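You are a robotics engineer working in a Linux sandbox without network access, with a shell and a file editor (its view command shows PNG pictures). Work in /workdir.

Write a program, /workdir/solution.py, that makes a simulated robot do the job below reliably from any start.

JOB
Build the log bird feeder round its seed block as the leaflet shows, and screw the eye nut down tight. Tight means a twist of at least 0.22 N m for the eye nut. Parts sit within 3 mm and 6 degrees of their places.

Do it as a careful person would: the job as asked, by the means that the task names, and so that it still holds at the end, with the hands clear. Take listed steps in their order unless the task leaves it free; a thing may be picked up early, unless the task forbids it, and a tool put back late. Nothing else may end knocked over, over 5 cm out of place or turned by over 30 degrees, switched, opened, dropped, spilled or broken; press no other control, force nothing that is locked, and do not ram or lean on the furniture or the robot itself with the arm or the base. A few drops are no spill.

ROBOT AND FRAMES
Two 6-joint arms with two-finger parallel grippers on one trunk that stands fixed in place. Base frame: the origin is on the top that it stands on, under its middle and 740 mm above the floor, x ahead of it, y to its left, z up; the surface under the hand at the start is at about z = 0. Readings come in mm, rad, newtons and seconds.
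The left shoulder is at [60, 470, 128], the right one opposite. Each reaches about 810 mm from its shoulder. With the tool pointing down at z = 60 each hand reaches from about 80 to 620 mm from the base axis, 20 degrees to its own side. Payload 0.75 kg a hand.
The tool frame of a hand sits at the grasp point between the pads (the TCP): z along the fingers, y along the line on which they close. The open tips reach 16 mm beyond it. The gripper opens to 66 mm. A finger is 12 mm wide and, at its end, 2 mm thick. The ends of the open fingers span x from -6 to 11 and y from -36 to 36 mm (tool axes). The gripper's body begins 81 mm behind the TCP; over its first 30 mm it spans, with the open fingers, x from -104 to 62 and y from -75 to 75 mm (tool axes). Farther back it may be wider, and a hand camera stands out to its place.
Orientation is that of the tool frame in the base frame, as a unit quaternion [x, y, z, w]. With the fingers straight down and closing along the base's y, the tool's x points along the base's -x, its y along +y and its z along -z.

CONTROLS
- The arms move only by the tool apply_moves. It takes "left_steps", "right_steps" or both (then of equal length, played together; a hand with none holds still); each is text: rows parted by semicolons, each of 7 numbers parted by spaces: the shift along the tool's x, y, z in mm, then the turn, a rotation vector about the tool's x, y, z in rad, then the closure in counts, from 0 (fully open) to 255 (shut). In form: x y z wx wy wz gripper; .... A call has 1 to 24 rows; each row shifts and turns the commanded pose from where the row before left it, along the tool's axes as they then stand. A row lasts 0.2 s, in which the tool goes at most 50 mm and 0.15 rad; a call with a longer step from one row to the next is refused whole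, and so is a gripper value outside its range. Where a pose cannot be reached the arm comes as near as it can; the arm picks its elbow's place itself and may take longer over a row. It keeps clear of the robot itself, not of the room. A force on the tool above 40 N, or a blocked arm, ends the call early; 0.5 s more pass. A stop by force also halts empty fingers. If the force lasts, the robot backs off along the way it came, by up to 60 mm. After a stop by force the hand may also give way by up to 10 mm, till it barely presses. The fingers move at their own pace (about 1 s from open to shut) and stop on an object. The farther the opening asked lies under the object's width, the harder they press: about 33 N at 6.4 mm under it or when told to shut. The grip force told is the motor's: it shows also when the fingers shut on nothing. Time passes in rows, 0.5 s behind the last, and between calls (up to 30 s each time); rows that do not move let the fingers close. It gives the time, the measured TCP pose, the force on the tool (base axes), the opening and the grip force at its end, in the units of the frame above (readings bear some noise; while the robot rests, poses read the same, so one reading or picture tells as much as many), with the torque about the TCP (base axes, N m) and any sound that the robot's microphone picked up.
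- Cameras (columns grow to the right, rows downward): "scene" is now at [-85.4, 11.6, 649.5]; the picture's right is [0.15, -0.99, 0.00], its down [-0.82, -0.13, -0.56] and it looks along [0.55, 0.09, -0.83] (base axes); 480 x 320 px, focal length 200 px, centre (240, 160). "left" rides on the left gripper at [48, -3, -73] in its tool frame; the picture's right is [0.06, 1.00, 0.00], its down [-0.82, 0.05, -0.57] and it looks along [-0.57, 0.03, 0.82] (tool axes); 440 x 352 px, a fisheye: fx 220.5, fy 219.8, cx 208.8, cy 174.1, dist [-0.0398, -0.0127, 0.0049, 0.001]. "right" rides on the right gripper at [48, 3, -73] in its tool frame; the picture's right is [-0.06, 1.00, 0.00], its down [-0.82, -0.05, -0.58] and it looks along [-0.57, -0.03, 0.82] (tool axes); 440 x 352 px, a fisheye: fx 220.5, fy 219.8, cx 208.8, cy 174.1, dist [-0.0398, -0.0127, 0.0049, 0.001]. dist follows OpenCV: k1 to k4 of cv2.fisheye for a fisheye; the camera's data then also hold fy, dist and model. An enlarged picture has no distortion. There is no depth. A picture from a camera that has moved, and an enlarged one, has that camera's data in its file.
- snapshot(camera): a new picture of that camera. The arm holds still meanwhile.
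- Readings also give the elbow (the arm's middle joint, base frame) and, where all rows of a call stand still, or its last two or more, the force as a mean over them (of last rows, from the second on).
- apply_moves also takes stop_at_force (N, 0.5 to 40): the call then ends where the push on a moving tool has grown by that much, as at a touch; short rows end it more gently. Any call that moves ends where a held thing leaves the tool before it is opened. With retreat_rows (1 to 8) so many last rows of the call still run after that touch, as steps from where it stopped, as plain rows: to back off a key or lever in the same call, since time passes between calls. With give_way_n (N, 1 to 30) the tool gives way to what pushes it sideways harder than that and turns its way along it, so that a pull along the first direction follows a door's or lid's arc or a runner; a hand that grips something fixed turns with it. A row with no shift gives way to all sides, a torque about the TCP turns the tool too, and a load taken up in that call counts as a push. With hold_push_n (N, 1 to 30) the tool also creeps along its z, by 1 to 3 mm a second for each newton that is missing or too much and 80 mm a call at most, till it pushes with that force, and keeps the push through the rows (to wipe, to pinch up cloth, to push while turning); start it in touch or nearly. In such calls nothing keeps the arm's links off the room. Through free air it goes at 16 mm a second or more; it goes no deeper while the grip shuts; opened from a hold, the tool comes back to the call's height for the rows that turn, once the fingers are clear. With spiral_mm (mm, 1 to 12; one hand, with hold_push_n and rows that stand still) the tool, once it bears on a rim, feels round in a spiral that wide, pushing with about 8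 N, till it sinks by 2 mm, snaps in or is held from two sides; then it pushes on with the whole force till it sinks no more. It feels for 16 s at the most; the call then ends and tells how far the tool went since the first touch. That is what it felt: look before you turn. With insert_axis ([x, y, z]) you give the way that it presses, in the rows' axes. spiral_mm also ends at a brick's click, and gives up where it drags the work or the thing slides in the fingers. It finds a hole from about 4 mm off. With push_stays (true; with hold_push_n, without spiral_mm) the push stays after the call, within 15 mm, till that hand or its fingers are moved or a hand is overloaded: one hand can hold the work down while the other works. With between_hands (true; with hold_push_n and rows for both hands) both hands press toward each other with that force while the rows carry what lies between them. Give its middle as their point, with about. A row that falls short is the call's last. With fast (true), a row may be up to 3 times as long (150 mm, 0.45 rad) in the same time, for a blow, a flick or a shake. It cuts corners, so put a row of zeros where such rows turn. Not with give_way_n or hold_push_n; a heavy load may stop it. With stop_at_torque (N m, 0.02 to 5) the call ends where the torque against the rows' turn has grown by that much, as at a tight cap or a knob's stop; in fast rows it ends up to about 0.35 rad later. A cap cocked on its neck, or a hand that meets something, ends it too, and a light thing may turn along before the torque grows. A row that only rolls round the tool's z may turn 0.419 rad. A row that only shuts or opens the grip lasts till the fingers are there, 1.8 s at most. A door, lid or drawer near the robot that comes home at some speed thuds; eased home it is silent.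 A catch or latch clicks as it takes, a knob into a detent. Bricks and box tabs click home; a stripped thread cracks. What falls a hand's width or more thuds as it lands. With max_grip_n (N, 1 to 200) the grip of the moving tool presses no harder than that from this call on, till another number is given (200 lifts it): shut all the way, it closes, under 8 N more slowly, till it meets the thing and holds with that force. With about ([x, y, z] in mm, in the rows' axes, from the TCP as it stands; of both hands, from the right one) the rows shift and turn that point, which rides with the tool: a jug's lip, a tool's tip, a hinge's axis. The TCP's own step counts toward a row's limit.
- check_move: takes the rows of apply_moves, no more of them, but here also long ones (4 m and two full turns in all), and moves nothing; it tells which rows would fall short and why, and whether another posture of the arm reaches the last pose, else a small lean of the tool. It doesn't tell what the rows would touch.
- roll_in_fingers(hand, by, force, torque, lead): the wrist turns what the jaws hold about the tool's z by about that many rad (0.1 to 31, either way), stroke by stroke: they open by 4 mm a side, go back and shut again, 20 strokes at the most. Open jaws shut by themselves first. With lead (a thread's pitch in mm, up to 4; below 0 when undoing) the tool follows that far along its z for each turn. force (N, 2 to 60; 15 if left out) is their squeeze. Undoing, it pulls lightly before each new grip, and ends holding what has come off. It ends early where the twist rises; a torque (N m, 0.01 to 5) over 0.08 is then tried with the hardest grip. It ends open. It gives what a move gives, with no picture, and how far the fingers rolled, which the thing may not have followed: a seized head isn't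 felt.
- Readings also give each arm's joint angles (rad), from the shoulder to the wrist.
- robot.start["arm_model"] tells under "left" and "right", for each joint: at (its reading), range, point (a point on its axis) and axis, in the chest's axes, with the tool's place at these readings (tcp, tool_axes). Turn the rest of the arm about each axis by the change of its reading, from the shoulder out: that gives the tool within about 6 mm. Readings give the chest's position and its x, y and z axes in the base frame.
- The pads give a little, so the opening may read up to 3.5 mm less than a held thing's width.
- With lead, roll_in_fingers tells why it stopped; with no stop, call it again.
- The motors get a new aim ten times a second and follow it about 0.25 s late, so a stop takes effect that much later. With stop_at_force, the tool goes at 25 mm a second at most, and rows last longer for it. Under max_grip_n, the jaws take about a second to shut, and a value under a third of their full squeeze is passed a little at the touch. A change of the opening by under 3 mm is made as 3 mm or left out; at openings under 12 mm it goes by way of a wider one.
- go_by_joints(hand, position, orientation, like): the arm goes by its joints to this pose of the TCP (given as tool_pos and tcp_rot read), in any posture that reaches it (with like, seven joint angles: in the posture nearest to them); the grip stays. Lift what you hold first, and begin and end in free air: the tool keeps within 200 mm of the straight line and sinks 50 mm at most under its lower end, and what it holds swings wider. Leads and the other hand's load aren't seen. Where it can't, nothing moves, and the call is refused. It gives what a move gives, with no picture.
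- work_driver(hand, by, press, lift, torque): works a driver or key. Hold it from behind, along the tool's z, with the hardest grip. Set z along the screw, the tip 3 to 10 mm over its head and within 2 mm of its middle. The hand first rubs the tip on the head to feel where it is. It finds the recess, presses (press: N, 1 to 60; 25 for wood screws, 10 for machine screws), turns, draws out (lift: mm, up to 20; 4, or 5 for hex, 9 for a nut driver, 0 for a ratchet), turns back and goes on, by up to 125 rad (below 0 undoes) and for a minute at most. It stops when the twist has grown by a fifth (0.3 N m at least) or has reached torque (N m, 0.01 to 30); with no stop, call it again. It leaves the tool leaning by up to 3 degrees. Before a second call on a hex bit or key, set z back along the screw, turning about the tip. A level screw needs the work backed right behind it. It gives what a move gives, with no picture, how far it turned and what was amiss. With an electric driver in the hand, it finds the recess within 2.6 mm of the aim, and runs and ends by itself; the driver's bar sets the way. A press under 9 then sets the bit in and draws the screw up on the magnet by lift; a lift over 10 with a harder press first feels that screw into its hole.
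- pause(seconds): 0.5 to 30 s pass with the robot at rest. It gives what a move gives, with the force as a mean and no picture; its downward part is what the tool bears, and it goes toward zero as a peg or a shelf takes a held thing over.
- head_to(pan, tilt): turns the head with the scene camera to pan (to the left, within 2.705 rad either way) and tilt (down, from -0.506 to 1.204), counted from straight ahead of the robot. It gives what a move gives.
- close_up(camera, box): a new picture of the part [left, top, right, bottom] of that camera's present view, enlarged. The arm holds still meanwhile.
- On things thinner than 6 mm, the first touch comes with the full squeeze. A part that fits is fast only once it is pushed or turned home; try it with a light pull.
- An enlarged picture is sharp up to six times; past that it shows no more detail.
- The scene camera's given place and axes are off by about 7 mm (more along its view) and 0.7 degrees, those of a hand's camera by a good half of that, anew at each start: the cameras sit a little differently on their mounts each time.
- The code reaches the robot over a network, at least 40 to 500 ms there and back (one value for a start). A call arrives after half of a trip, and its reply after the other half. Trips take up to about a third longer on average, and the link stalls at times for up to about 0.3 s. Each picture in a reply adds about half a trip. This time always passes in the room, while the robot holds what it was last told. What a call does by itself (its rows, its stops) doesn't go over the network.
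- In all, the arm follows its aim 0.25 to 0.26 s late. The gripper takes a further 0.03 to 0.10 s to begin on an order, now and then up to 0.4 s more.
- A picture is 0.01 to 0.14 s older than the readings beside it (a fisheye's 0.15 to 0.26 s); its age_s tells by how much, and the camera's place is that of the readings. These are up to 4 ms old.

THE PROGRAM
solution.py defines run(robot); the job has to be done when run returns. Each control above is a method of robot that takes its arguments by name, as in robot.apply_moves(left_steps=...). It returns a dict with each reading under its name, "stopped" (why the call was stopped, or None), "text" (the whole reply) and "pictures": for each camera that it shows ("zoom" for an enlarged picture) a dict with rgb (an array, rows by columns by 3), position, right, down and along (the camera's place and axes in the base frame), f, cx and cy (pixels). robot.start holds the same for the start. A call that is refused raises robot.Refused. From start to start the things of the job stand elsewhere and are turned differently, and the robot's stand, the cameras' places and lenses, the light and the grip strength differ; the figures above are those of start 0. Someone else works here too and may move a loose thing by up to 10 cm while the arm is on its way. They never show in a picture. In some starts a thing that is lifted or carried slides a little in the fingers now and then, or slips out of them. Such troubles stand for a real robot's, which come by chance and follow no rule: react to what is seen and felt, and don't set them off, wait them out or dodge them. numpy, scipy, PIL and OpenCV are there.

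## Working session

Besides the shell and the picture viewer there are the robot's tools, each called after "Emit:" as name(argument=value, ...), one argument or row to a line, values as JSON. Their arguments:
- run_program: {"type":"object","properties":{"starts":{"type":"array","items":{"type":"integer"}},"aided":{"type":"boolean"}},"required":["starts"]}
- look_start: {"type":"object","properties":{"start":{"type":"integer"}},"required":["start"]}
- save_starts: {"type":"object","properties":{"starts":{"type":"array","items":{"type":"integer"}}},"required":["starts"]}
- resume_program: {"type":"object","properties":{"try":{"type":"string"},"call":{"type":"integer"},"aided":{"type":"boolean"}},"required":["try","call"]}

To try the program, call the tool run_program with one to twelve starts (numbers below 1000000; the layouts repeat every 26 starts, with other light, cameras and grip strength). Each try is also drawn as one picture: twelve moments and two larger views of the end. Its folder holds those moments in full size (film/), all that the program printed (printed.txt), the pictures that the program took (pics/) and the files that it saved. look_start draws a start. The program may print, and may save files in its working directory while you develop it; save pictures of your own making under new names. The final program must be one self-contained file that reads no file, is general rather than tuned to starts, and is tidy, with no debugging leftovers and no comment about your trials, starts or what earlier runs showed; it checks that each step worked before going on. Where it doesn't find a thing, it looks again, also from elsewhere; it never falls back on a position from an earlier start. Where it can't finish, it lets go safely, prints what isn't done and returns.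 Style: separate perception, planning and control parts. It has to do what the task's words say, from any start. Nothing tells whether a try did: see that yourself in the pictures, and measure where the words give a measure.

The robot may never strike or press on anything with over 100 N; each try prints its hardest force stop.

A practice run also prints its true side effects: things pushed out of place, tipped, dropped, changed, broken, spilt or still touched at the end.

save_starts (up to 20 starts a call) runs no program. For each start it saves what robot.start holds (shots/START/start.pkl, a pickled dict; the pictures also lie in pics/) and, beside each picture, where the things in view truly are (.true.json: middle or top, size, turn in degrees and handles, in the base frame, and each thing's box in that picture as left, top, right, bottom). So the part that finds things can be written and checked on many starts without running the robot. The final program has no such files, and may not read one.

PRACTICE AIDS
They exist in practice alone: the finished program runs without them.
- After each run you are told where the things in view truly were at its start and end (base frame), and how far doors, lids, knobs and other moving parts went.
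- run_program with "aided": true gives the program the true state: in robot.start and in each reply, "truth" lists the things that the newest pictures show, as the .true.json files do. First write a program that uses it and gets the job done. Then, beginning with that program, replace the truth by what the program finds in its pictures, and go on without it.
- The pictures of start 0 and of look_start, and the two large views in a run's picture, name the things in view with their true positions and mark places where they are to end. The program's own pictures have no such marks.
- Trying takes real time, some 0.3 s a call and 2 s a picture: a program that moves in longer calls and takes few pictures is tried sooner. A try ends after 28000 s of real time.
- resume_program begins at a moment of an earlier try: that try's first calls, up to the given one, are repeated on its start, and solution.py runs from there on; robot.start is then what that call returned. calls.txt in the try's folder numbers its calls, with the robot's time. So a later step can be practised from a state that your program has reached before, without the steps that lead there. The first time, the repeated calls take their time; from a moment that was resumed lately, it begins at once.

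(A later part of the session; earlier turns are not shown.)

```bash
cd /workdir && cat src/c_vision.py src/d_search.py
```

```text
# ======================================================================================
# Perception: pictures, and fitting shapes to them
# ======================================================================================

# Each material's colour as log(red / green), log(blue / green), log(green): mean and spread.
COLOURS = {
    WOOD: ((0.26, -0.42, 5.10), (0.10, 0.13, 0.35)), BOARD: ((0.30, -0.32, 4.75), (0.08, 0.08, 0.35)),
    RED: ((0.75, -0.17, 4.20), (0.16, 0.09, 0.50)), COPPER: ((0.54, -0.40, 4.35), (0.12, 0.12, 0.45)),
    SEED: ((0.17, -0.45, 4.85), (0.08, 0.16, 0.45)), ROOFING: ((-0.32, -0.25, 4.70), (0.07, 0.06, 0.45)),
    STEEL: ((0.00, -0.03, 4.85), (0.08, 0.08, 0.50)), TRAY: ((-0.10, 0.04, 4.95), (0.06, 0.06, 0.50)),
    MAT: ((-0.19, -0.14, 4.85), (0.05, 0.05, 0.40)), PAPER: ((0.02, -0.03, 5.30), (0.06, 0.06, 0.25)),
    BLACK: ((0.05, -0.06, 3.80), (0.08, 0.08, 0.45))}
LOOK_ALIKES = {(WOOD, BOARD): 0.6, (WOOD, SEED): 0.7, (BOARD, COPPER): 0.3, (RED, COPPER): 0.3, (ROOFING, MAT): 0.3,
               (STEEL, PAPER): 0.8, (STEEL, TRAY): 0.3, (STEEL, BLACK): 0.5, (BOARD, SEED): 0.3}


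def colour_tables():
    """For each of 64 ** 3 colours: the chance of each material, and how well each would explain it."""
    red, green, blue = np.log(np.mgrid[:64, :64, :64].reshape(3, -1) * 4 + 8.0).astype(np.float32)
    feature = np.column_stack([red - green, blue - green, green])
    chance = np.full((len(feature), ANY + 1), 0.3, np.float32)
    for material, (mean, spread) in COLOURS.items():
        chance[:, material] = (1 + np.sum(((feature - mean) / spread) ** 2, axis=1) / 6) ** -4.5 / np.prod(spread)
    chance /= chance.sum(axis=1, keepdims=True)
    alike = np.eye(ANY + 1, dtype=np.float32)
    for (a, b), value in LOOK_ALIKES.items():
        alike[a, b] = alike[b, a] = value
    alike[MAT, ROOFING] = 0.85
    alike[[STEEL, BLACK], COPPER] = 0.3
    alike[ANY, :] = 0.3
    alike[:, ANY] = 0.7
    return chance, chance @ alike


CHANCE, LIKENESS = colour_tables()


def information(shift_sigma, turn_sigma, frame=np.eye(4)):
    """The weight of a belief about a pose that is good to so many mm and degrees along a frame's axes."""
    sigma = np.concatenate([np.broadcast_to(shift_sigma, 3), np.broadcast_to(turn_sigma, 3) * DEG])
    axes = np.kron(np.eye(2), frame[:3, :3])
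    return axes / sigma ** 2 @ axes.T


class Body:
    """A rigid thing whose pose is kept relative to a parent body, or to the robot's base."""

    def __init__(self, local, shape=None, parent=None):
        self.local, self.shape, self.parent = local, shape, parent
        self.stamp = None

    @property
    def pose(self):
        return self.local if self.parent is None else self.parent.pose @ self.local

    @pose.setter
    def pose(self, value):
        self.local = value if self.parent is None else inverse(self.parent.pose) @ value

    @property
    def position(self):
        return self.pose[:3, 3]

    def attach(self, parent):
        where = self.pose
        self.parent = parent
        self.pose = where

    def rides_on(self, other):
        return self is other or (self.parent is not None and self.parent.rides_on(other))


class Part(Body):
    def __init__(self, kind, where):
        super().__init__(where, kind.shape)
        self.kind = kind


def given_pose(picture):
    axes = axes_from(picture['along'], picture['right'])
    return pose(picture['position'], axes)


class Camera(Body):
    """A camera, with the gains that take out its colour cast."""

    def __init__(self, local, parent=None):
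        super().__init__(local, parent=parent)
        self.gains = np.ones(3)

    def balance(self, picture):
        """Set the gains so that the green mat in this picture gets its usual colour."""
        view = View(picture, self)
        pixels = view.project(np.mgrid[250:700:15, -650:650:15, 0:1].reshape(3, -1).T)
        colours = view.sample(view.smooth, pixels[view.shows(pixels)][None])[0] + 6
        greenish = colours[colours[:, 1] > colours[:, ::2].max(axis=1)]
        if len(greenish) > 50:
            red, blue, green = COLOURS[MAT][0]
            self.gains = np.exp([red + green, green, blue + green]) / np.median(greenish, axis=0)


class View(Body):
    """A picture with its lens. As a body it has x to the right, y down and z ahead."""

    def __init__(self, picture, camera):
        super().__init__(np.eye(4), parent=camera)
        self.rgb = picture['rgb'].astype(np.float32)
        self.size = np.array(self.rgb.shape[1::-1])
        self.focal = np.array([picture['f'], picture.get('fy', picture['f'])])
        self.centre = np.array([picture['cx'], picture['cy']]) - 0.5
        self.distortion = picture.get('dist')
        self.smooth = cv2.GaussianBlur(self.rgb, (0, 0), 0.7)
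        self.colour = (np.clip((self.smooth + 6) * camera.gains - 6, 0, 255).astype(np.int32) // 4) @ (4096, 64, 1)

    def _radius(self, angle):
        return angle * np.polyval([*self.distortion[::-1], 1], angle ** 2)

    def project(self, points):
        """Pixels of points given in the base frame."""
        local = carry(inverse(self.pose), points)
        if self.distortion is None:
            return self.centre + self.focal * local[..., :2] / np.maximum(local[..., 2:], 1e-3)
        off = np.maximum(np.linalg.norm(local[..., :2], axis=-1, keepdims=True), 1e-9)
        angle = np.minimum(np.arctan2(off, local[..., 2:]), 1.5)
        return self.centre + self.focal * local[..., :2] / off * self._radius(angle)

    def rays(self, pixels):
        """Unit directions, in the base frame, in which these pixels look."""
        flat = (np.asarray(pixels, float) - self.centre) / self.focal
        depth = np.ones_like(flat[..., :1])
        if self.distortion is not None:
            radius = np.maximum(np.linalg.norm(flat, axis=-1, keepdims=True), 1e-9)
            table = np.linspace(0, 1.5, 300)
            angle = np.interp(radius, self._radius(table), table)
            flat, depth = flat / radius * np.sin(angle), np.cos(angle)
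        return unit(np.concatenate([flat, depth], axis=-1) @ self.pose[:3, :3].T)

    def on_level(self, pixels, height):
        """Where the rays of these pixels meet a level plane."""
        rays = self.rays(pixels)
        return self.position + rays * (height - self.position[2]) / np.minimum(rays[..., 2:], -1e-3)

    def shows(self, pixels, border=3):
        inside = np.all((pixels >= border) & (pixels <= self.size - 1 - border), axis=-1)
        if self.distortion is not None:
            inside &= np.linalg.norm((pixels - self.centre) / self.focal, axis=-1) < 0.97
        return inside

    def sample(self, image, pixels):
        """Values of an image of this view's size at a 2-D array of pixels."""
        return cv2.remap(image, pixels.astype(np.float32), None, cv2.INTER_LINEAR, borderMode=cv2.BORDER_REPLICATE)

    def likeness(self, pixels, materials):
        """How much the pixels look like these materials, from 0 to 1."""
        at = np.clip(pixels + 0.5, 0, self.size - 1).astype(int)
        return LIKENESS[self.colour[at[..., 1], at[..., 0]], materials]


def first_hit(bodies, eye, rays):
    """The multiple of each ray at which it first meets one of the bodies, and the material."""
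    nearest, material = np.full(len(rays), np.inf), np.full(len(rays), ANY)
    for body in bodies:
        into = inverse(body.pose)
        reach, stuff = body.shape.entry(carry(into, eye), rays @ into[:3, :3].T)
        closer = reach < nearest
        nearest[closer], material[closer] = reach[closer], stuff[closer]
    return nearest, material


class Trace:
    """The edges of some bodies that a view should show, and what it shows across them."""

    STEP = 0.5
    SIDE = 2.0

    def __init__(self, view, bodies, blockers, thin=1):
        self.view, self.bodies = view, bodies
        eye = view.position
        owner, local, points, tangents, lengths, rims, materials, outward = ([] for _ in range(8))
        for k, body in enumerate(bodies):
            where, shape = body.pose, body.shape
            index, rim = shape.outline(carry(inverse(where), eye))
            owner.append(np.full(len(index), k))
            local.append(shape.points[index])
            points.append(carry(where, shape.points[index]))
            tangents.append(shape.tangents[index] @ where[:3, :3].T)
            outward.append((shape.normals[0][index] + shape.normals[1][index]) @ where[:3, :3].T)
            lengths.append(shape.lengths[index])
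            materials.append(shape.materials[index])
            rims.append(rim)
        owner, local, points, tangents, lengths, rims, materials, outward = (
            np.concatenate(a) for a in (owner, local, points, tangents, lengths, rims, materials, outward))
        pixels = view.project(points)
        along = (view.project(points + 0.1 * tangents) - pixels) * 10
        across = unit(along[:, ::-1] * (1, -1))
        across *= np.where(np.sum(across * (view.project(points + 0.1 * outward) - pixels), axis=1) < 0, -1, 1)[:, None]
        span = np.linalg.norm(along, axis=1) * lengths
        keep = np.flatnonzero(view.shows(pixels) & (span > 0.2))[::thin]
        rays = points[keep] + 0.15 * outward[keep] - eye
        keep = keep[first_hit(blockers, eye, rays)[0] > 1 - 0.8 / np.linalg.norm(rays, axis=1)]
        self.owner, self.local, self.rim, self.materials = owner[keep], local[keep], rims[keep], materials[keep]
        self.pixels, self.across, self.span = pixels[keep], across[keep], np.minimum(span[keep], 8.0) * thin
        sides = view.rays(self.pixels + self.SIDE * np.array([-1, 1])[:, None, None] * self.across).reshape(-1, 3)
        self.inside, self.outside = first_hit(blockers, eye, sides)[1].reshape(2, -1)
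        self.inside = np.where(self.rim, self.materials, self.inside)

    def colour_fit(self, pixels, side):
        """How well the colours on both sides suit edges at these pixels (... x samples x 2)."""
        inner = self.view.likeness(pixels - side * self.across, self.inside)
        beyond = pixels + side * self.across
        outer = self.view.likeness(beyond, self.outside)
        other = 1 - self.view.likeness(beyond, self.inside)
        return inner * np.where(self.inside == self.outside, outer, np.maximum(outer, 0.8 * other) * (0.6 + 0.4 * other))

    def score(self, moves, side=2.0):
        """How well the colours suit the outline after each of these motions of the bodies."""
        use = (self.inside != self.outside) * self.span
        moved = np.einsum('mij,nj->mni', moves[:, :3, :3], self.points()) + moves[:, None, :3, 3]
        pixels = self.view.project(moved)
        return np.where(self.view.shows(pixels), self.colour_fit(pixels, side), 0.3) @ use / max(use.sum(), 1)

    def scan(self, reach):
        """Read the picture across each sample, so many pixels to both sides."""
        self.offsets = np.arange(-reach - 1, reach + 1.01, self.STEP)
        line = self.pixels + self.offsets[:, None, None] * self.across
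        self.suits = 0.1 + 0.9 * np.minimum(self.colour_fit(line, self.SIDE).T / 0.4, 1)
        self.strength = self._edge_strength(line.transpose(1, 0, 2))
        return self

    def _edge_strength(self, line):
        """How sharply the colour changes at each offset across each edge sample."""
        along = (self.across[:, ::-1] * (1, -1) * np.maximum(self.span, 2.5)[:, None])[:, None]
        colour = np.mean([self.view.sample(self.view.smooth, line + t * along) for t in (-0.4, -0.13, 0.13, 0.4)], axis=0)
        change = np.gradient(colour, self.STEP, axis=1)
        grey = change.mean(axis=2, keepdims=True)
        level = np.sqrt(colour.mean(axis=(1, 2)) + 10)[:, None]
        return np.sqrt(grey[..., 0] ** 2 + 2 * np.sum((change - grey) ** 2, axis=2)) / level

    def points(self):
        points = np.empty_like(self.local)
        for k, body in enumerate(self.bodies):
            points[self.owner == k] = carry(body.pose, self.local[self.owner == k])
        return points

    def match(self, points, slack):
        """For each sample, how far off the best nearby edge of the picture is, and its weight."""
        now = np.sum((self.view.project(points) - self.pixels) * self.across, axis=1)
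        left, mid, right = self.strength[:, :-2], self.strength[:, 1:-1], self.strength[:, 2:]
        peak = (mid > left) & (mid >= right)
        place = self.offsets[1:-1] + self.STEP * np.where(peak, (right - left) / (2 * (2 * mid - left - right) + 1e-9), 0)
        error = place - now[:, None]
        merit = (peak * self.suits[:, 1:-1] * mid ** 2 / (mid ** 2 + 0.3 ** 2) * np.minimum(mid, 3) ** 0.3
                 * np.exp(-0.5 * (error / slack) ** 2))
        best = np.arange(len(points)), merit.argmax(axis=1)
        return error[best], np.minimum(merit[best], 1)

    def gradients(self, points):
        """How far each sample moves across its edge, in pixels per mm along the base axes."""
        pixels = self.view.project(points)
        return np.column_stack([np.sum((self.view.project(points + 0.01 * axis) - pixels) * self.across, axis=1)
                                for axis in np.eye(3)]) * 100


class Fit:
    """Moves the free bodies (things, hands, cameras) until the shapes lie on the pictures' edges.

    sights: rows of a view, the bodies to trace in it and those that may hide them;
    free maps each free body to the information of the belief that it is where it now is.
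    """

    EDGE_NOISE = 2.0

    def __init__(self, sights, free):
        self.sights, self.free = sights, free
        self.belief = {body: body.local for body in free}
        self.traces, self.covariance = [], None

    def run(self, slacks):
        for slack in slacks:
            traces = [Trace(view, bodies, list(dict.fromkeys([*bodies, *blockers]))) for view, bodies, blockers in self.sights]
            self.traces = [trace.scan(2.5 * slack) for trace in traces if len(trace.local)]
            for tighter in (1.0, 1.0, 0.8, 0.6):
                self._step(slack * tighter)
        return self

    def _step(self, slack):
        size = 6 * len(self.free)
        normal, gradient = np.zeros((size, size)), np.zeros(size)
        for k, (body, weight) in enumerate(self.free.items()):
            part = slice(6 * k, 6 * k + 6)
            believed = self.belief[body] if body.parent is None else body.parent.pose @ self.belief[body]
            normal[part, part] += weight
            gradient[part] += weight @ offset(believed, body.pose)
        for trace in self.traces:
            points = trace.points()
            error, merit = trace.match(points, slack)
            slope = trace.gradients(points)
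            jacobian = np.zeros((len(points), size))
            for k, body in enumerate(self.free):
                sign = np.array([b.rides_on(body) for b in trace.bodies], float)[trace.owner] - trace.view.rides_on(body)
                jacobian[:, 6 * k:6 * k + 6] = sign[:, None] * np.hstack([slope, np.cross(points - body.position, slope)])
            weight = merit * trace.span / 4 / (self.EDGE_NOISE * max(1, slack / 2)) ** 2
            normal += jacobian.T @ (jacobian * weight[:, None])
            gradient += jacobian.T @ (weight * error)
        self.covariance = np.linalg.inv(normal)
        steps = (self.covariance @ gradient).reshape(-1, 6)
        for body, step in zip(self.free, steps):
            body.pose = nudge(body.pose, step)

    def support(self, *bodies, creases=False):
        """The share of these bodies' outline that lies on edges, and its visible length in pixels."""
        good = total = 0.0
        for trace in self.traces:
            mine = np.array([body in bodies for body in trace.bodies])[trace.owner] & (trace.rim | creases)
            merit = trace.match(trace.points(), 1.2)[1]
            good += np.sum((merit * trace.span)[mine])
            total += np.sum(trace.span[mine])
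        return good / max(total, 1), total

    def covariance_of(self, body):
        k = 6 * list(self.free).index(body)
        return self.covariance[k:k + 6, k:k + 6]

    def undo(self, bodies):
        for body in bodies:
            body.local = self.belief[body]


def swing_into_place(views, mover, pivot, bodies, blockers, degrees):
    """Turn the mover, which carries the cameras, about a pivot until the colours suit the bodies best."""
    look = views[0].pose[:3, :3]
    for step, side in ((degrees / 5, 3.0), (degrees / 15, 2.0)):
        turns = np.array(list(itertools.product(range(-5, 6), range(-5, 6), (-3, 0, 3)))) * step * DEG @ look.T
        moves = np.array([shift(*pivot) @ pose(axes=rotation(t)) @ shift(*-pivot) for t in turns])
        traces = [Trace(view, bodies, blockers, thin=3) for view in views]
        score = sum(trace.score(moves, side) * trace.span.sum() for trace in traces)
        mover.pose = inverse(moves[np.argmax(score)]) @ mover.pose


# ======================================================================================
# Perception: finding the parts
# ======================================================================================

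def find_table(view):
    """The table, as the outline of the patches of mat at its level."""
    points = np.moveaxis(np.mgrid[0:800:4, -800:800:4, 0:1][..., 0], 0, -1)
    pixels = view.project(points)
    mat = (view.shows(pixels) & (view.likeness(pixels, MAT) > 0.3)).astype(np.uint8)
    patch = points[cv2.morphologyEx(mat, cv2.MORPH_OPEN, np.ones((6, 6))) > 0][:, :2]
    corners = cv2.approxPolyDP(cv2.convexHull(patch.astype(np.float32)), 6, True)[:, 0]
    return Body(np.eye(4), Backdrop([Solid(extrude(corners, 2, -2, 0), MAT)], step=40.0))


def rest_belief(kind, height=None, slip=6.0, swing=8.0):
    """The information about a part that lies somewhere near here, on a level top."""
    wobble = kind.wobble
    return information((slip, slip, height or min(0.05 + wobble / 2, 2.0)), (wobble, wobble, swing))


def lower(part, eye, grounds):
    """Slide a part along the line of sight till it rests on the grounds, or on the table."""
    for _ in range(2):
        dots = carry(part.pose, part.kind.dots)
        above = part.position + 1e5 * Z
        gaps = np.minimum((first_hit(grounds, above, dots - above)[0] - 1) * 1e5, dots[:, 2])
        gap = part.position[2] if part.kind in FIXTURES else np.percentile(gaps[gaps > gaps.mean() - 60], 3)
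        ray = part.position - eye
        part.pose = shift(*(ray * -gap / ray[2])) @ part.pose


class Search:
    """Finds parts in a view, where they explain its colours better than the known bodies do."""

    PITCH = 2
    SAMPLES = 160

    def __init__(self, view, known, seed):
        self.view, self.known = view, []
        self.random = np.random.default_rng(seed)
        self.size = view.size // self.PITCH
        self.pixels = np.mgrid[:self.size[1], :self.size[0]][::-1].reshape(2, -1).T * self.PITCH
        self.rays = view.rays(self.pixels)
        self.likeness = LIKENESS[view.colour[self.pixels[:, 1], self.pixels[:, 0]]]
        self.reach, self.material = np.full(len(self.rays), np.inf), np.full(len(self.rays), ANY)
        self.glint, self.speckle = self._contrast(31, 3, 0.2), self._contrast(5, 11, 0.04)
        for body in known:
            self.add(body)

    def _contrast(self, wide, blur, full):
        """How much each pixel's brightness stands out from that of a window so wide, from 0 to 1."""
        grey = self.view.rgb.mean(axis=2).astype(np.uint8)
        contrast = cv2.blur(np.abs(np.log((grey + 8.0) / (cv2.medianBlur(grey, wide) + 8.0))), (blur, blur))
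        return np.minimum(contrast[self.pixels[:, 1], self.pixels[:, 0]] / full, 1)

    def add(self, body):
        self.known.append(body)
        reach, material = first_hit([body], self.view.position, self.rays)
        closer = reach < self.reach
        self.reach[closer], self.material[closer] = reach[closer], material[closer]
        self.gains = None

    def _gains(self):
        """For each pixel and material, how much better it would explain the pixel. Steel glints; seed is speckled."""
        expected = np.where(self.material == ANY, 0.6, self.likeness[np.arange(len(self.rays)), self.material])
        gains = self.likeness - expected[:, None]
        gains[:, SEED] = self.likeness[:, SEED] * self.speckle ** 2 - expected
        grey = self.likeness[:, [STEEL, TRAY, MAT, BLACK]].max(axis=1)
        bare = np.isin(self.material, (TRAY, MAT, BOARD, ANY)).astype(np.uint8).reshape(self.size[::-1])
        glint = self.glint * cv2.erode(bare, np.ones((7, 7))).ravel()
        gains[:, STEEL] = grey * glint - expected * (1 - 0.7 * glint)
        return gains

    def gain(self, kind, poses):
        """For each pose, how much better such a part there would explain the colours (-1 to 1)."""
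        shape, few = kind.looks, slice(self.SAMPLES)
        points = carry(poses, shape.skin[few])
        toward = self.view.position - points
        distance = np.linalg.norm(toward, axis=-1)
        weight = np.maximum(np.sum(toward * (shape.skin_normals[few] @ np.swapaxes(poses[:, :3, :3], 1, 2)), axis=-1), 0)
        pixels = self.view.project(points)
        cell = np.clip(pixels / self.PITCH + 0.5, 0, self.size - 1).astype(int) @ (1, self.size[0])
        seen = self.view.shows(pixels) & (distance < self.reach[cell] + (0 if kind in FIXTURES else 25))
        return np.sum(self.gains[cell, shape.skin_materials[few]] * weight * seen, axis=1) / weight.sum(axis=1)

    def guesses(self, kind, rest, tries=5000, keep=60):
        """The best few poses of a part that lies in this way: random guesses, bred toward more gain."""
        shape, random = kind.looks, self.random
        merit = np.maximum(self.gains[:, np.unique(shape.skin_materials)].max(axis=1) - 0.2, 0) ** 2
        merit = merit * (self.material != ANY) + 1e-9
        pixels = self.pixels[random.choice(len(merit), tries, p=merit / merit.sum())]
        poses = np.tile(shift(z=0 if kind in FIXTURES else 10) @ rest, (tries, 1, 1))
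        poses[:, :3] = about(2, random.uniform(0, 2 * np.pi, tries)) @ poses[:, :3]
        spots = np.einsum('nij,nj->ni', poses[:, :3, :3], random.choice(shape.skin, tries)) + poses[:, :3, 3]
        poses[:, :3, 3] += self.view.on_level(pixels, spots[:, 2:]) - spots
        size = np.max(shape.high - shape.low)
        for spread in (1.0, 0.6, 0.35, 0.2, 0.1):
            poses = self._best(kind, poses, keep, size * spread / 8)[0]
            young = np.repeat(poses, 16, axis=0)
            young[:, :3, :3] = about(2, random.normal(size=len(young)) * 25 * DEG * spread) @ young[:, :3, :3]
            young[:, :2, 3] += random.normal(size=(len(young), 2)) * size / 8 * spread
            poses = np.vstack([poses, young])
            keep = keep * 3 // 4
        return self._best(kind, poses, 6, size / 6)

    def _best(self, kind, poses, count, spacing):
        """The poses with the most gain, of which no two put the part in nearly the same place."""
        gain = self.gain(kind, poses)
        marks = carry(poses[:, None] @ kind.alike, kind.shape.high[None])[:, :, 0]
        chosen, left = [], np.argsort(-gain)
        while len(left) and len(chosen) < count:
            chosen.append(left[0])
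            left = left[np.maximum(np.linalg.norm(marks[left] - marks[left[0], 0], axis=2).min(axis=1),
                                   np.linalg.norm(poses[left, :3, 3] - poses[left[0], :3, 3], axis=1)) > spacing]
        return poses[chosen], gain[chosen]

    def find(self, kind):
        """The likeliest further part of this kind, and the share of its outline that the view bears out."""
        if self.gains is None:
            self.gains = self._gains()
        guesses = [guess for rest in kind.rests for guess in zip(*self.guesses(kind, rest))]
        guesses.sort(key=lambda guess: -guess[1])
        best, merit, support = None, 0.0, 0.0
        for where, gain in guesses:
            if gain < max(0.1, 0.6 * guesses[0][1]) or support > 0.85:
                break
            body = Body(where, kind.looks)
            fit = Fit([(self.view, [body], self.known)], {body: rest_belief(kind, 12.0, 10.0)})
            fit.run((12.0, 6.0, 3.0, 1.5)[kind not in FIXTURES:])
            share, gain = fit.support(body)[0], self.gain(kind, body.pose[None])[0]
            if gain > 0.1 and share * gain ** 0.5 > merit:
                best, merit, support = Part(kind, body.pose), share * gain ** 0.5, share
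        return best, support


class World:
    """What is known of the things on the table."""

    def __init__(self):
        self.table, self.parts = None, []
        self.searches = 0

    def of(self, *kinds):
        return [part for part in self.parts if part.kind in kinds]

    def loose(self, *kinds):
        """The parts that still lie about."""
        return [part for part in self.of(*kinds or KINDS) if part.parent is None and part.kind not in FIXTURES]

    def lacks(self, kind):
        return len(self.of(kind)) < kind.count

    @property
    def floor(self):
        return self.of(FLOOR)[0]

    def feeder(self):
        return [part for part in self.parts if part.rides_on(self.floor)]

    def discover(self, view, kinds, blockers, bar):
        """Add the lacking parts of these kinds that the view shows at least so clearly."""
        kinds = [kind for kind in kinds if self.lacks(kind)]
        if not kinds:
            return
        self.searches += 1
        search = Search(view, [self.table, *self.parts, *blockers], self.searches)
        for kind in kinds:
            while self.lacks(kind):
                part, support = search.find(kind)
                if support < bar:
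                    break
                search.add(part)
                self.parts.append(part)
```

```bash
cd /workdir && cat src/f_kinematics.py src/g_planning.py
```

```text
# ======================================================================================
# Planning: the arm
# ======================================================================================

def about(axis, angles):
    """Rotation matrices about base axis 0, 1 or 2, for an array of angles."""
    a, b = (axis + 1) % 3, (axis + 2) % 3
    out = np.zeros((*np.shape(angles), 3, 3))
    out[..., axis, axis] = 1
    out[..., a, a] = out[..., b, b] = np.cos(angles)
    out[..., b, a] = np.sin(angles)
    out[..., a, b] = -np.sin(angles)
    return out


class Linkage:
    """One arm's links. Its joints: waist, shoulder, elbow, forearm roll, wrist pitch, wrist roll."""

    REAL = [0, 1, 3, 4, 5, 6]
    UPPER = np.array([60.0, 0.0, 300.0])
    FOREARM = 300.0
    HAND = 199.7

    def __init__(self, model, chest):
        self.shoulder, self.lean, self.zero = np.add(model['point'][1], chest), np.eye(3), np.zeros(6)
        self.mirror = np.sign(model['axis'][0][2])
        self.signs = np.array([self.mirror, 1, 1, self.mirror, 1, self.mirror])
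        self.low, self.high = np.array(model['range'])[self.REAL].T

    def frames(self, joints):
        """Elbow, wrist, tool pose and joint axes, for an array of postures."""
        q = (joints + self.zero) * self.signs
        waist = self.lean @ about(2, q[..., 0])
        upper = waist @ about(1, q[..., 1])
        fore = upper @ about(1, q[..., 2]) @ about(2, q[..., 3])
        hand = fore @ about(1, q[..., 4]) @ about(2, q[..., 5])
        elbow = self.shoulder + upper @ self.UPPER
        wrist = elbow + fore[..., 2] * self.FOREARM
        tool = np.zeros((*q.shape[:-1], 4, 4))
        tool[..., :3, :3], tool[..., :3, 3], tool[..., 3, 3] = hand, wrist + hand[..., 2] * self.HAND, 1
        axes = np.stack([waist[..., 2], waist[..., 1], waist[..., 1], fore[..., 2], fore[..., 1], hand[..., 2]], axis=-2)
        return elbow, wrist, tool, axes * self.signs[:, None]

    def tool(self, joints):
        return self.frames(joints)[2]

    def jacobian(self, joints):
        """The tool's twist for a unit turn of each joint, as columns."""
        elbow, wrist, tool, axes = self.frames(joints)
        pivots = np.array([self.shoulder, self.shoulder, elbow, wrist, wrist, wrist])
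        return np.vstack([np.cross(axes, tool[:3, 3] - pivots).T, axes.T])

    def postures(self, tools):
        """Joint angles for an array of tool poses, and how far the wrist is from the shoulder."""
        wrist = (tools[..., :3, 3] - tools[..., :3, 2] * self.HAND - self.shoulder) @ self.lean
        stretch = np.linalg.norm(wrist, axis=-1)
        upper, crank = np.linalg.norm(self.UPPER), np.arctan2(self.UPPER[0], self.UPPER[2])
        bend = np.arccos(np.clip((stretch ** 2 - upper ** 2 - self.FOREARM ** 2) / (2 * upper * self.FOREARM), -1, 1))
        waist = np.arctan2(wrist[..., 1], wrist[..., 0])
        shoulder = (np.arctan2(np.hypot(wrist[..., 0], wrist[..., 1]), wrist[..., 2]) - crank
                    - np.arctan2(self.FOREARM * np.sin(bend), upper + self.FOREARM * np.cos(bend)))
        elbow = bend + crank
        rest = np.swapaxes(self.lean @ about(2, waist) @ about(1, shoulder + elbow), -1, -2) @ tools[..., :3, :3]
        joints = [waist, shoulder, elbow, np.arctan2(rest[..., 1, 2], rest[..., 0, 2]),
                  np.arccos(np.clip(rest[..., 2, 2], -1, 1)), np.arctan2(rest[..., 2, 1], -rest[..., 2, 0])]
        return np.stack(joints, axis=-1) * self.signs - self.zero, stretch


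# ======================================================================================
# Planning: free space, grasps and paths
# ======================================================================================

class Space:
    """The distance to the nearest obstacle, on a grid over the table."""

    CELL, FAR = 4.0, 56.0
    LOW, SIZE = np.array([40.0, -820.0, -8.0]), np.array([196, 411, 113])

    def __init__(self, bodies):
        heights = self.LOW[2] + self.CELL * np.arange(self.SIZE[2])
        self.grid = np.empty(self.SIZE, np.float32)
        self.grid[:] = np.minimum(heights, self.FAR)
        for body in bodies:
            if body.stamp is None or max(apart(body.pose, body.stamp[0])) > 0.3:
                body.stamp = body.pose, [self._patch(solid, body.pose) for solid in body.shape.solids]
            for cells, distances in body.stamp[1]:
                np.minimum(self.grid[cells], distances, out=self.grid[cells])

    def _patch(self, solid, where):
        corners = (carry(where, solid.corners) - self.LOW) / self.CELL
        first = np.clip(corners.min(axis=0) - self.FAR / self.CELL, 0, self.SIZE).astype(int)
        last = np.clip(corners.max(axis=0) + self.FAR / self.CELL + 2, 0, self.SIZE).astype(int)
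        cells = tuple(slice(a, b) for a, b in zip(first, last))
        x, y, z = (np.float32(low + self.CELL * index) for low, index in zip(self.LOW, np.ogrid[cells]))
        distances = np.full(last - first, -np.inf, np.float32)
        for a, b, c, d in np.float32(solid.planes @ inverse(where)):
            np.maximum(distances, (a * x + b * y) + (c * z + d), out=distances)
        return cells, distances

    def distance(self, points):
        index = ((points - self.LOW) / self.CELL).reshape(-1, 3)
        index[:, 2] = np.maximum(index[:, 2], 0)
        return map_coordinates(self.grid, index.T, order=1, cval=self.FAR).reshape(points.shape[:-1])


class Outline:
    """The gripper as dots, each with the margin that it has to keep."""

    def __init__(self):
        pieces = [(TIPS[side], 5.0, side) for side in TIPS] + [(ROOTS[side], 12.0, side) for side in ROOTS]
        rows = [(*dot, side, 0.3 * (spacing - 5))
                for shape, spacing, side in [*pieces, (PALM, 18.0, 0)] for dot in shape.dots(spacing)]
        rows = np.array(rows)
        self.closed, self.side = rows[:, :3], rows[:, 3]
        self.margins = rows[:, 4] + 0.04 * np.maximum(-self.closed[:, 2], 0)

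    def dots(self, openings):
        return self.closed + np.multiply.outer(np.multiply.outer(openings, self.side / 2), Y)


GRIPPER = Outline()
CAMERA_AXIS = unit((-0.57, 0.0, 0.82))


def gripper_bodies(hand, opening):
    """The fingertips, the fingers' roots and the palm of a hand."""
    fingers = [Body(shift(y=side * opening / 2), shapes[side], hand) for shapes in (TIPS, ROOTS) for side in (-1, 1)]
    return [*fingers, Body(np.eye(4), PALM, hand)]


def limb_bodies(link, posture):
    joints = (link.shoulder, *link.frames(posture)[:2])
    return [Body(pose(a, axes_from(b - a, np.cross(b - a, Z) + 1e-3)), LIMB) for a, b in zip(joints, joints[1:])]


def clearance(link, postures, openings, space, load=None):
    """How far the arm, and the dots of what it holds, keep from obstacles in each posture."""
    elbow, wrist, tools, _ = link.frames(postures)
    forearm = wrist[:, None] + np.linspace(0, 1, 9)[:, None] * (elbow - wrist)[:, None]
    gaps = [space.distance(carry(tools, GRIPPER.dots(openings))) - GRIPPER.margins,
            2 * (space.distance(forearm) - 45)]
    if load is not None:
        gaps.append(space.distance(carry(tools, load)))
    return np.hstack(gaps).min(axis=1)


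def limits(link):
    """The range of each joint that moves keep to; the wrist stays bent, clear of its dead point."""
    low, high = link.low + 0.06, link.high - 0.06
    low[4], high[4] = 0.2, 1.85
    return low, high


def strain(link, tools):
    """The postures for these tool poses, and a cost for nearness to their limits (inf: beyond)."""
    postures, stretch = link.postures(tools)
    low, high = limits(link)
    room = np.minimum(postures - low, high - postures).min(axis=-1)
    cost = np.maximum(stretch - 565, 0) ** 2 / 500 + np.maximum(0.25 - room, 0) ** 2 * 40
    return postures, np.where((stretch < 600) & (room > 0), cost, np.inf)


def crowding(gap):
    """A cost for passing so near to something."""
    return np.where(gap > 1, np.maximum(7 - np.minimum(gap, 7), 0) ** 2 / 8, np.inf)


def blindness(tools):
    """A cost for a hand camera that looks past the table."""
    return np.maximum(np.arccos(np.clip(-tools[..., 2, :3] @ CAMERA_AXIS, -1, 1)) / DEG - 50, 0) ** 2 / 900


def stance_costs(link, stations, openings, space):
    """The cost of having the tool at all of several stations (stations x choices x 4 x 4)."""
    postures, cost = strain(link, stations)
    cost = cost.max(axis=0)
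    cost[np.abs(np.diff(postures, axis=0)).max(axis=(0, 2), initial=0) > 1.2] = np.inf
    openings = np.broadcast_to(openings, cost.shape)
    gap = np.full(len(cost), np.inf)
    for at_station in postures:
        live = np.flatnonzero(np.isfinite(cost) & (gap > 1))
        for chunk in np.array_split(live, len(live) // 500 + 1):
            gap[chunk] = np.minimum(gap[chunk], clearance(link, at_station[chunk], openings[chunk], space))
    return cost + crowding(gap)


class Path:
    """Finds postures between which straight moves of the joints keep a safe distance from things."""

    WEIGHTS = np.array([3, 3, 2, 0.7, 1, 0.3])
    SAFE = 14.0

    def __init__(self, link, start, goal, opening, space, load=None):
        self.link, self.ends, self.setting = link, np.array([start, goal]), (opening, space, load)
        self.end_gaps, self.end_places = clearance(link, self.ends, *self.setting), link.tool(self.ends)[:, :3, 3]
        low, high = limits(link)
        self.low, self.high = np.minimum(low, self.ends.min(axis=0)), np.maximum(high, self.ends.max(axis=0))

    def advance(self, a, b):
        """The last safe posture on the way from a to b. Near its ends the path may be as close as they are."""
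        postures = np.linspace(a, b, int(np.abs((b - a) * self.WEIGHTS).max() / 0.05) + 2)
        away = np.linalg.norm(self.link.tool(postures)[:, None, :3, 3] - self.end_places, axis=2)
        safe = clearance(self.link, postures, *self.setting) >= np.minimum((self.end_gaps - 1 + 0.15 * away).min(axis=1), self.SAFE)
        safe &= np.all((postures >= self.low - 1e-6) & (postures <= self.high + 1e-6), axis=1)
        safe &= self.link.postures(self.link.tool(postures))[1] < 603
        return b if safe.all() else postures[max(np.argmin(safe) - 2, 0)]

    def free(self, *corners):
        return all(self.advance(a, b) is b for a, b in zip(corners, corners[1:]))

    def find(self):
        start, goal = self.ends
        raised = [[self.link.postures(shift(z=height) @ self.link.tool(end))[0] for height in (0, 30, 70, 130)]
                  for end in self.ends]
        ways = [[start, a, b, goal] for a, b in itertools.product(*raised)]
        for way in sorted(ways, key=lambda way: np.linalg.norm(np.diff(way, axis=0) * self.WEIGHTS, axis=1).sum()):
            if self.free(*way):
                return way
        way = self._explore()
        return way and self._shorten(way)

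    def _explore(self):
        """Grow a tree of ways from each end toward random postures, till the two meet."""
        random = np.random.default_rng(0)
        trees = [[[end]] for end in self.ends]
        span = np.array([0.25, 0.5, 0.5, 0.7, 0.6, 0.7])

        def grow(tree, target):
            way = min(tree, key=lambda way: np.linalg.norm((way[-1] - target) * self.WEIGHTS))
            tree.append([*way, self.advance(way[-1], target)])
            return tree[-1]

        for k in range(500):
            middle = self.ends[0] + random.uniform(-0.1, 1.1) * (self.ends[1] - self.ends[0])
            one = grow(trees[k % 2], np.clip(middle + span * random.normal(size=6) * 0.6, self.low, self.high))
            other = grow(trees[1 - k % 2], one[-1])
            if other[-1] is one[-1]:
                return (one + other[::-1])[::1 - 2 * (k % 2)]
        return None

    def _shorten(self, way):
        for backward in (False, True):
            way = [a + share * (b - a) for a, b in zip(way, way[1:]) for share in (0, 0.33, 0.67)] + [way[-1]]
            way, kept = way[::-1], [0]
            while kept[-1] < len(way) - 1:
                farther = (k for k in range(len(way) - 1, kept[-1] + 1, -1) if self.free(way[kept[-1]], way[k]))
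                kept.append(next(farther, kept[-1] + 1))
            way = [way[k] for k in kept]
        return way


# ======================================================================================
# Planning: how each part gets to its seat
# ======================================================================================

BACK_OFF = 40.0
STROKE_OPENING = 50.0
Grip = collections.namedtuple('Grip', 'cost arm part tool width')


def entry_height(kind, seat):
    """How high over its seat a part with a hole is when that meets the tip of the rod."""
    return DIM['rod_top'] - seat[2, 3] - kind.mouth


def best_turns(link, places, motions, tools, openings, space):
    """For each grasp, the least cost of moving a part so in one of these places, and that place."""
    at = (places[:, None] @ tools).reshape(-1, 4, 4)
    stations = [motion @ at for motion in motions]
    stations = np.array([*stations, stations[-1] @ shift(z=-BACK_OFF)])
    cost = stance_costs(link, stations, np.tile(np.minimum(openings, FULL_OPENING), len(places)), space) + blindness(at)
    cost = cost.reshape(len(places), -1)
    return cost.min(axis=0), places[cost.argmin(axis=0)]


def among_best(costs, count):
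    """Indices of so many of the finite costs: the least ones, with some variety."""
    order = np.argsort(costs + np.random.default_rng(0).uniform(0, 3, len(costs)))[:count]
    return order[np.isfinite(costs[order])]


class Planner:
    """Chooses the part, the arms and the grips for one seat. A grip's tool pose is in the part's frame."""

    HAND_OVER = 4.0

    def __init__(self, arms, obstacles, kind, seat):
        self.arms, self.obstacles, self.space, self.kind, self.seat = arms, obstacles, Space(obstacles), kind, seat
        self.seatings = {arm: self.seating(arm, kind.tools, kind.widths) for arm in arms}
        self.hardness = min((cost + kind.costs).min() for cost, _ in self.seatings.values())

    def seating(self, arm, tools, widths):
        """For each grasp, the cost of seating the part with it, and the part's pose there."""
        kind, seat = self.kind, self.seat
        rise = 25.0 if kind.mouth is None else entry_height(kind, seat) + 15
        motions = [shift(z=height) for height in np.linspace(rise, kind.drop, int(rise / 45) + 2)]
        if kind is NUT:
            motions += [seat @ turn(Z, -angle) @ inverse(seat) for angle in (25, 50, 75)]
        return best_turns(arm.link, seat @ kind.seated, motions, tools, np.add(widths, 7), self.space)

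    def _takings(self, arm, part, grasps):
        kind = self.kind
        cost, places = best_turns(arm.link, part.pose @ kind.alike, [shift(z=25), np.eye(4)],
                                  kind.tools[grasps], kind.widths[grasps] + 12, self.space)
        return cost + kind.costs[grasps], inverse(part.pose) @ places

    def taking(self, parts):
        """The grip on one of these parts that leads to the seat most easily, or None."""
        kind, options = self.kind, []
        for arm in self.arms:
            later = self.seatings[arm][0]
            grasps = among_best(later + kind.costs, 250)
            for part in parts if len(grasps) else ():
                cost, turns = self._takings(arm, part, grasps)
                k = np.argmin(cost + later[grasps])
                options.append(Grip(cost[k] + later[grasps[k]], arm, part, turns[k] @ kind.tools[grasps[k]], kind.widths[grasps[k]]))
        for arm in self.arms:
            if min((grip.cost for grip in options), default=np.inf) > self.HAND_OVER + self.hardness + 1.5:
                options += self._taking_to_hand_over(arm, parts)
        return min((grip for grip in options if np.isfinite(grip.cost)), key=lambda grip: grip.cost, default=None)

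    def _taking_to_hand_over(self, giver, parts):
        kind = self.kind
        grasps = among_best(kind.costs, 300)
        part, cost, turns = min(((part, *self._takings(giver, part, grasps)) for part in parts), key=lambda row: row[1].min())
        few = among_best(cost, 100)
        meeting = self.meeting(giver, kind.tools[grasps[few]], kind.widths[grasps[few]], cost[few]) if len(few) else None
        if meeting is None:
            return []
        k = few[meeting[0]]
        return [Grip(meeting[2].cost, giver, part, turns[k] @ kind.tools[grasps[k]], kind.widths[grasps[k]])]

    def meeting(self, giver, tools, widths, costs):
        """How one of the giver's grips is best handed on: its index, the part's pose and the taker's grip."""
        kind, taker = self.kind, self.arms[giver is self.arms[0]]
        later = np.tile(self.seatings[taker][0] + kind.costs, len(kind.alike))
        few = among_best(later, 320)
        if not len(few):
            return None
        others, other_widths = (kind.alike[:, None] @ kind.tools).reshape(-1, 4, 4)[few], kind.widths[few % len(kind.tools)]
        places = self._meeting_places()
        mine, theirs = self._holding_costs(giver, places, tools), self._holding_costs(taker, places, others)
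        total = np.array([(column[:, None] + theirs).min(axis=0) for column in mine.T])
        total += costs[:, None] + later[few] + self._hand_gaps(tools, widths.max() + 8, others, other_widths + 10)
        for i, j in zip(*np.unravel_index(np.argsort(total, axis=None)[:600:12], total.shape)):
            for place in places[np.argsort(mine[:, i] + theirs[:, j])[:8]] if np.isfinite(total[i, j]) else ():
                if self._can_meet(giver, place @ tools[i], widths[i] + 8, taker, place @ others[j], other_widths[j] + 10):
                    return i, place, Grip(total[i, j] + self.HAND_OVER, taker, None, others[j], other_widths[j])
        return None

    def _meeting_places(self):
        """Random poses for the part in free air between the arms."""
        random = np.random.default_rng(0)
        places = np.tile(np.eye(4), (6000, 1, 1))
        places[:, :3, :3] = Rotation.random(len(places), random_state=0).as_matrix()
        places[:, :3, 3] = random.uniform((330, -170, 130), (500, 170, 380), (len(places), 3))
        return places[self.space.distance(carry(places, self.kind.dots[::3])).min(axis=1) > 45][:2000]

    def _holding_costs(self, arm, places, tools):
        """The cost of each grasp (columns) in each place (rows); low places are better than high ones."""
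        at = places[:, None] @ tools
        palm = self.space.distance(carry(at, [(0, 0, -150)]))[..., 0]
        return strain(arm.link, at)[1] + np.where(palm > 50, places[:, None, 2, 3] / 500, np.inf) + blindness(at) / 5

    @staticmethod
    def _hand_gaps(tools, opening, others, other_openings):
        """For each pair of grasps, a cost for the nearness of the two grippers."""
        bench = shift(440, 0, 330)
        space = Space(gripper_bodies(Body(bench), opening))
        dots = carry(others, GRIPPER.dots(other_openings)[:, ::3])
        return np.array([crowding((space.distance(carry(bench @ inverse(tool), dots)) - GRIPPER.margins[::3]).min(axis=1) / 1.5 - 2)
                         for tool in tools])

    def _can_meet(self, *hands):
        """Whether each of two hands can come to its pose, and leave it, while the other is at its own."""
        for (arm, tool, opening), (other, *there) in itertools.permutations((hands[:3], hands[3:])):
            space = Space(self.obstacles + other.bodies_at(*there))
            stations = np.array([[tool @ shift(z=-back)] for back in (0, 20, BACK_OFF)])
            if stance_costs(arm.link, stations, opening, space)[0] > 8:
                return False
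        return True


def rail_spots(world):
    """Poses on the rails of the tray and of the rack, with x along the rail."""
    d = DIM
    on_tray = [shift(d['tray_rail_x'] + side * d['notch_at'], d['tray_rail_y'] + along, d['rail_top']) @ turn(Z, 90)
               for side in (-1, 1) for along in (-20, 0, 20)]
    on_rack = [shift(along, row + side * d['notch_at'], d['rail_top'])
               for row in (-76, 76) for side in (-1, 1) for along in (-70, 0, 70)]
    spots = [part.pose @ spot @ half for part in world.of(PARTS_TRAY, RACK)
             for spot in (on_rack if part.kind is RACK else on_tray) for half in spins(2)]
    return np.array(spots)


def plan_perch(arms, collar, spots, space):
    """The pinch that takes the collar to one of these spots, and the spot; or None."""
    tools, options = collar_pinches(), []
    openings, motions = np.full(len(tools), 38.0), [shift(z=20), np.eye(4)]
    for arm in arms:
        cost, places = best_turns(arm.link, collar.pose @ COLLAR.alike, motions, tools, openings, space)
        for spot in spots:
            total = cost + best_turns(arm.link, spot[None], motions, tools, openings, space)[0] + apart(spot, collar.pose)[0] / 100
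            k = np.argmin(total)
            options.append((Grip(total[k], arm, collar, inverse(collar.pose) @ places[k] @ tools[k], 27.0), spot @ tools[k]))
    return min((option for option in options if np.isfinite(option[0].cost)), key=lambda option: option[0].cost, default=None)


def plan_strokes(arms, rod, space):
    """The arm, the grasp and the first angle of the quarter turns that screw the nut down the rod."""
    tools = np.array([grasp((0, 0, DIM['ring_z']), pitch, flip, 10) for pitch in range(30, 61, 5) for flip in (0, 180)])
    angles = np.arange(0, 360, 4)
    at = (np.array([turn(Z, angle) for angle in angles])[:, None] @ tools).reshape(-1, 4, 4)
    stations = np.array([rod @ shift(z=DIM['rod_top'] - depth) @ turn(Z, -angle) @ at
                         for depth, angle in ((0, -4), (13, 0), (13, 15), (13, 30), (13, 45), (13, 60), (13, 75), (13, 90), (0, 92))])
    lean = np.array([tilt_of(-tool[:3, 2]) for tool in at])
    costs = [stance_costs(arm.link, stations, STROKE_OPENING, space) + ((lean - 35) / 20) ** 2 for arm in arms]
    which, k = np.unravel_index(np.argmin(costs), np.shape(costs))
    return (arms[which], tools[k % len(tools)], angles[k // len(tools)]) if np.isfinite(costs[which][k]) else None
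```

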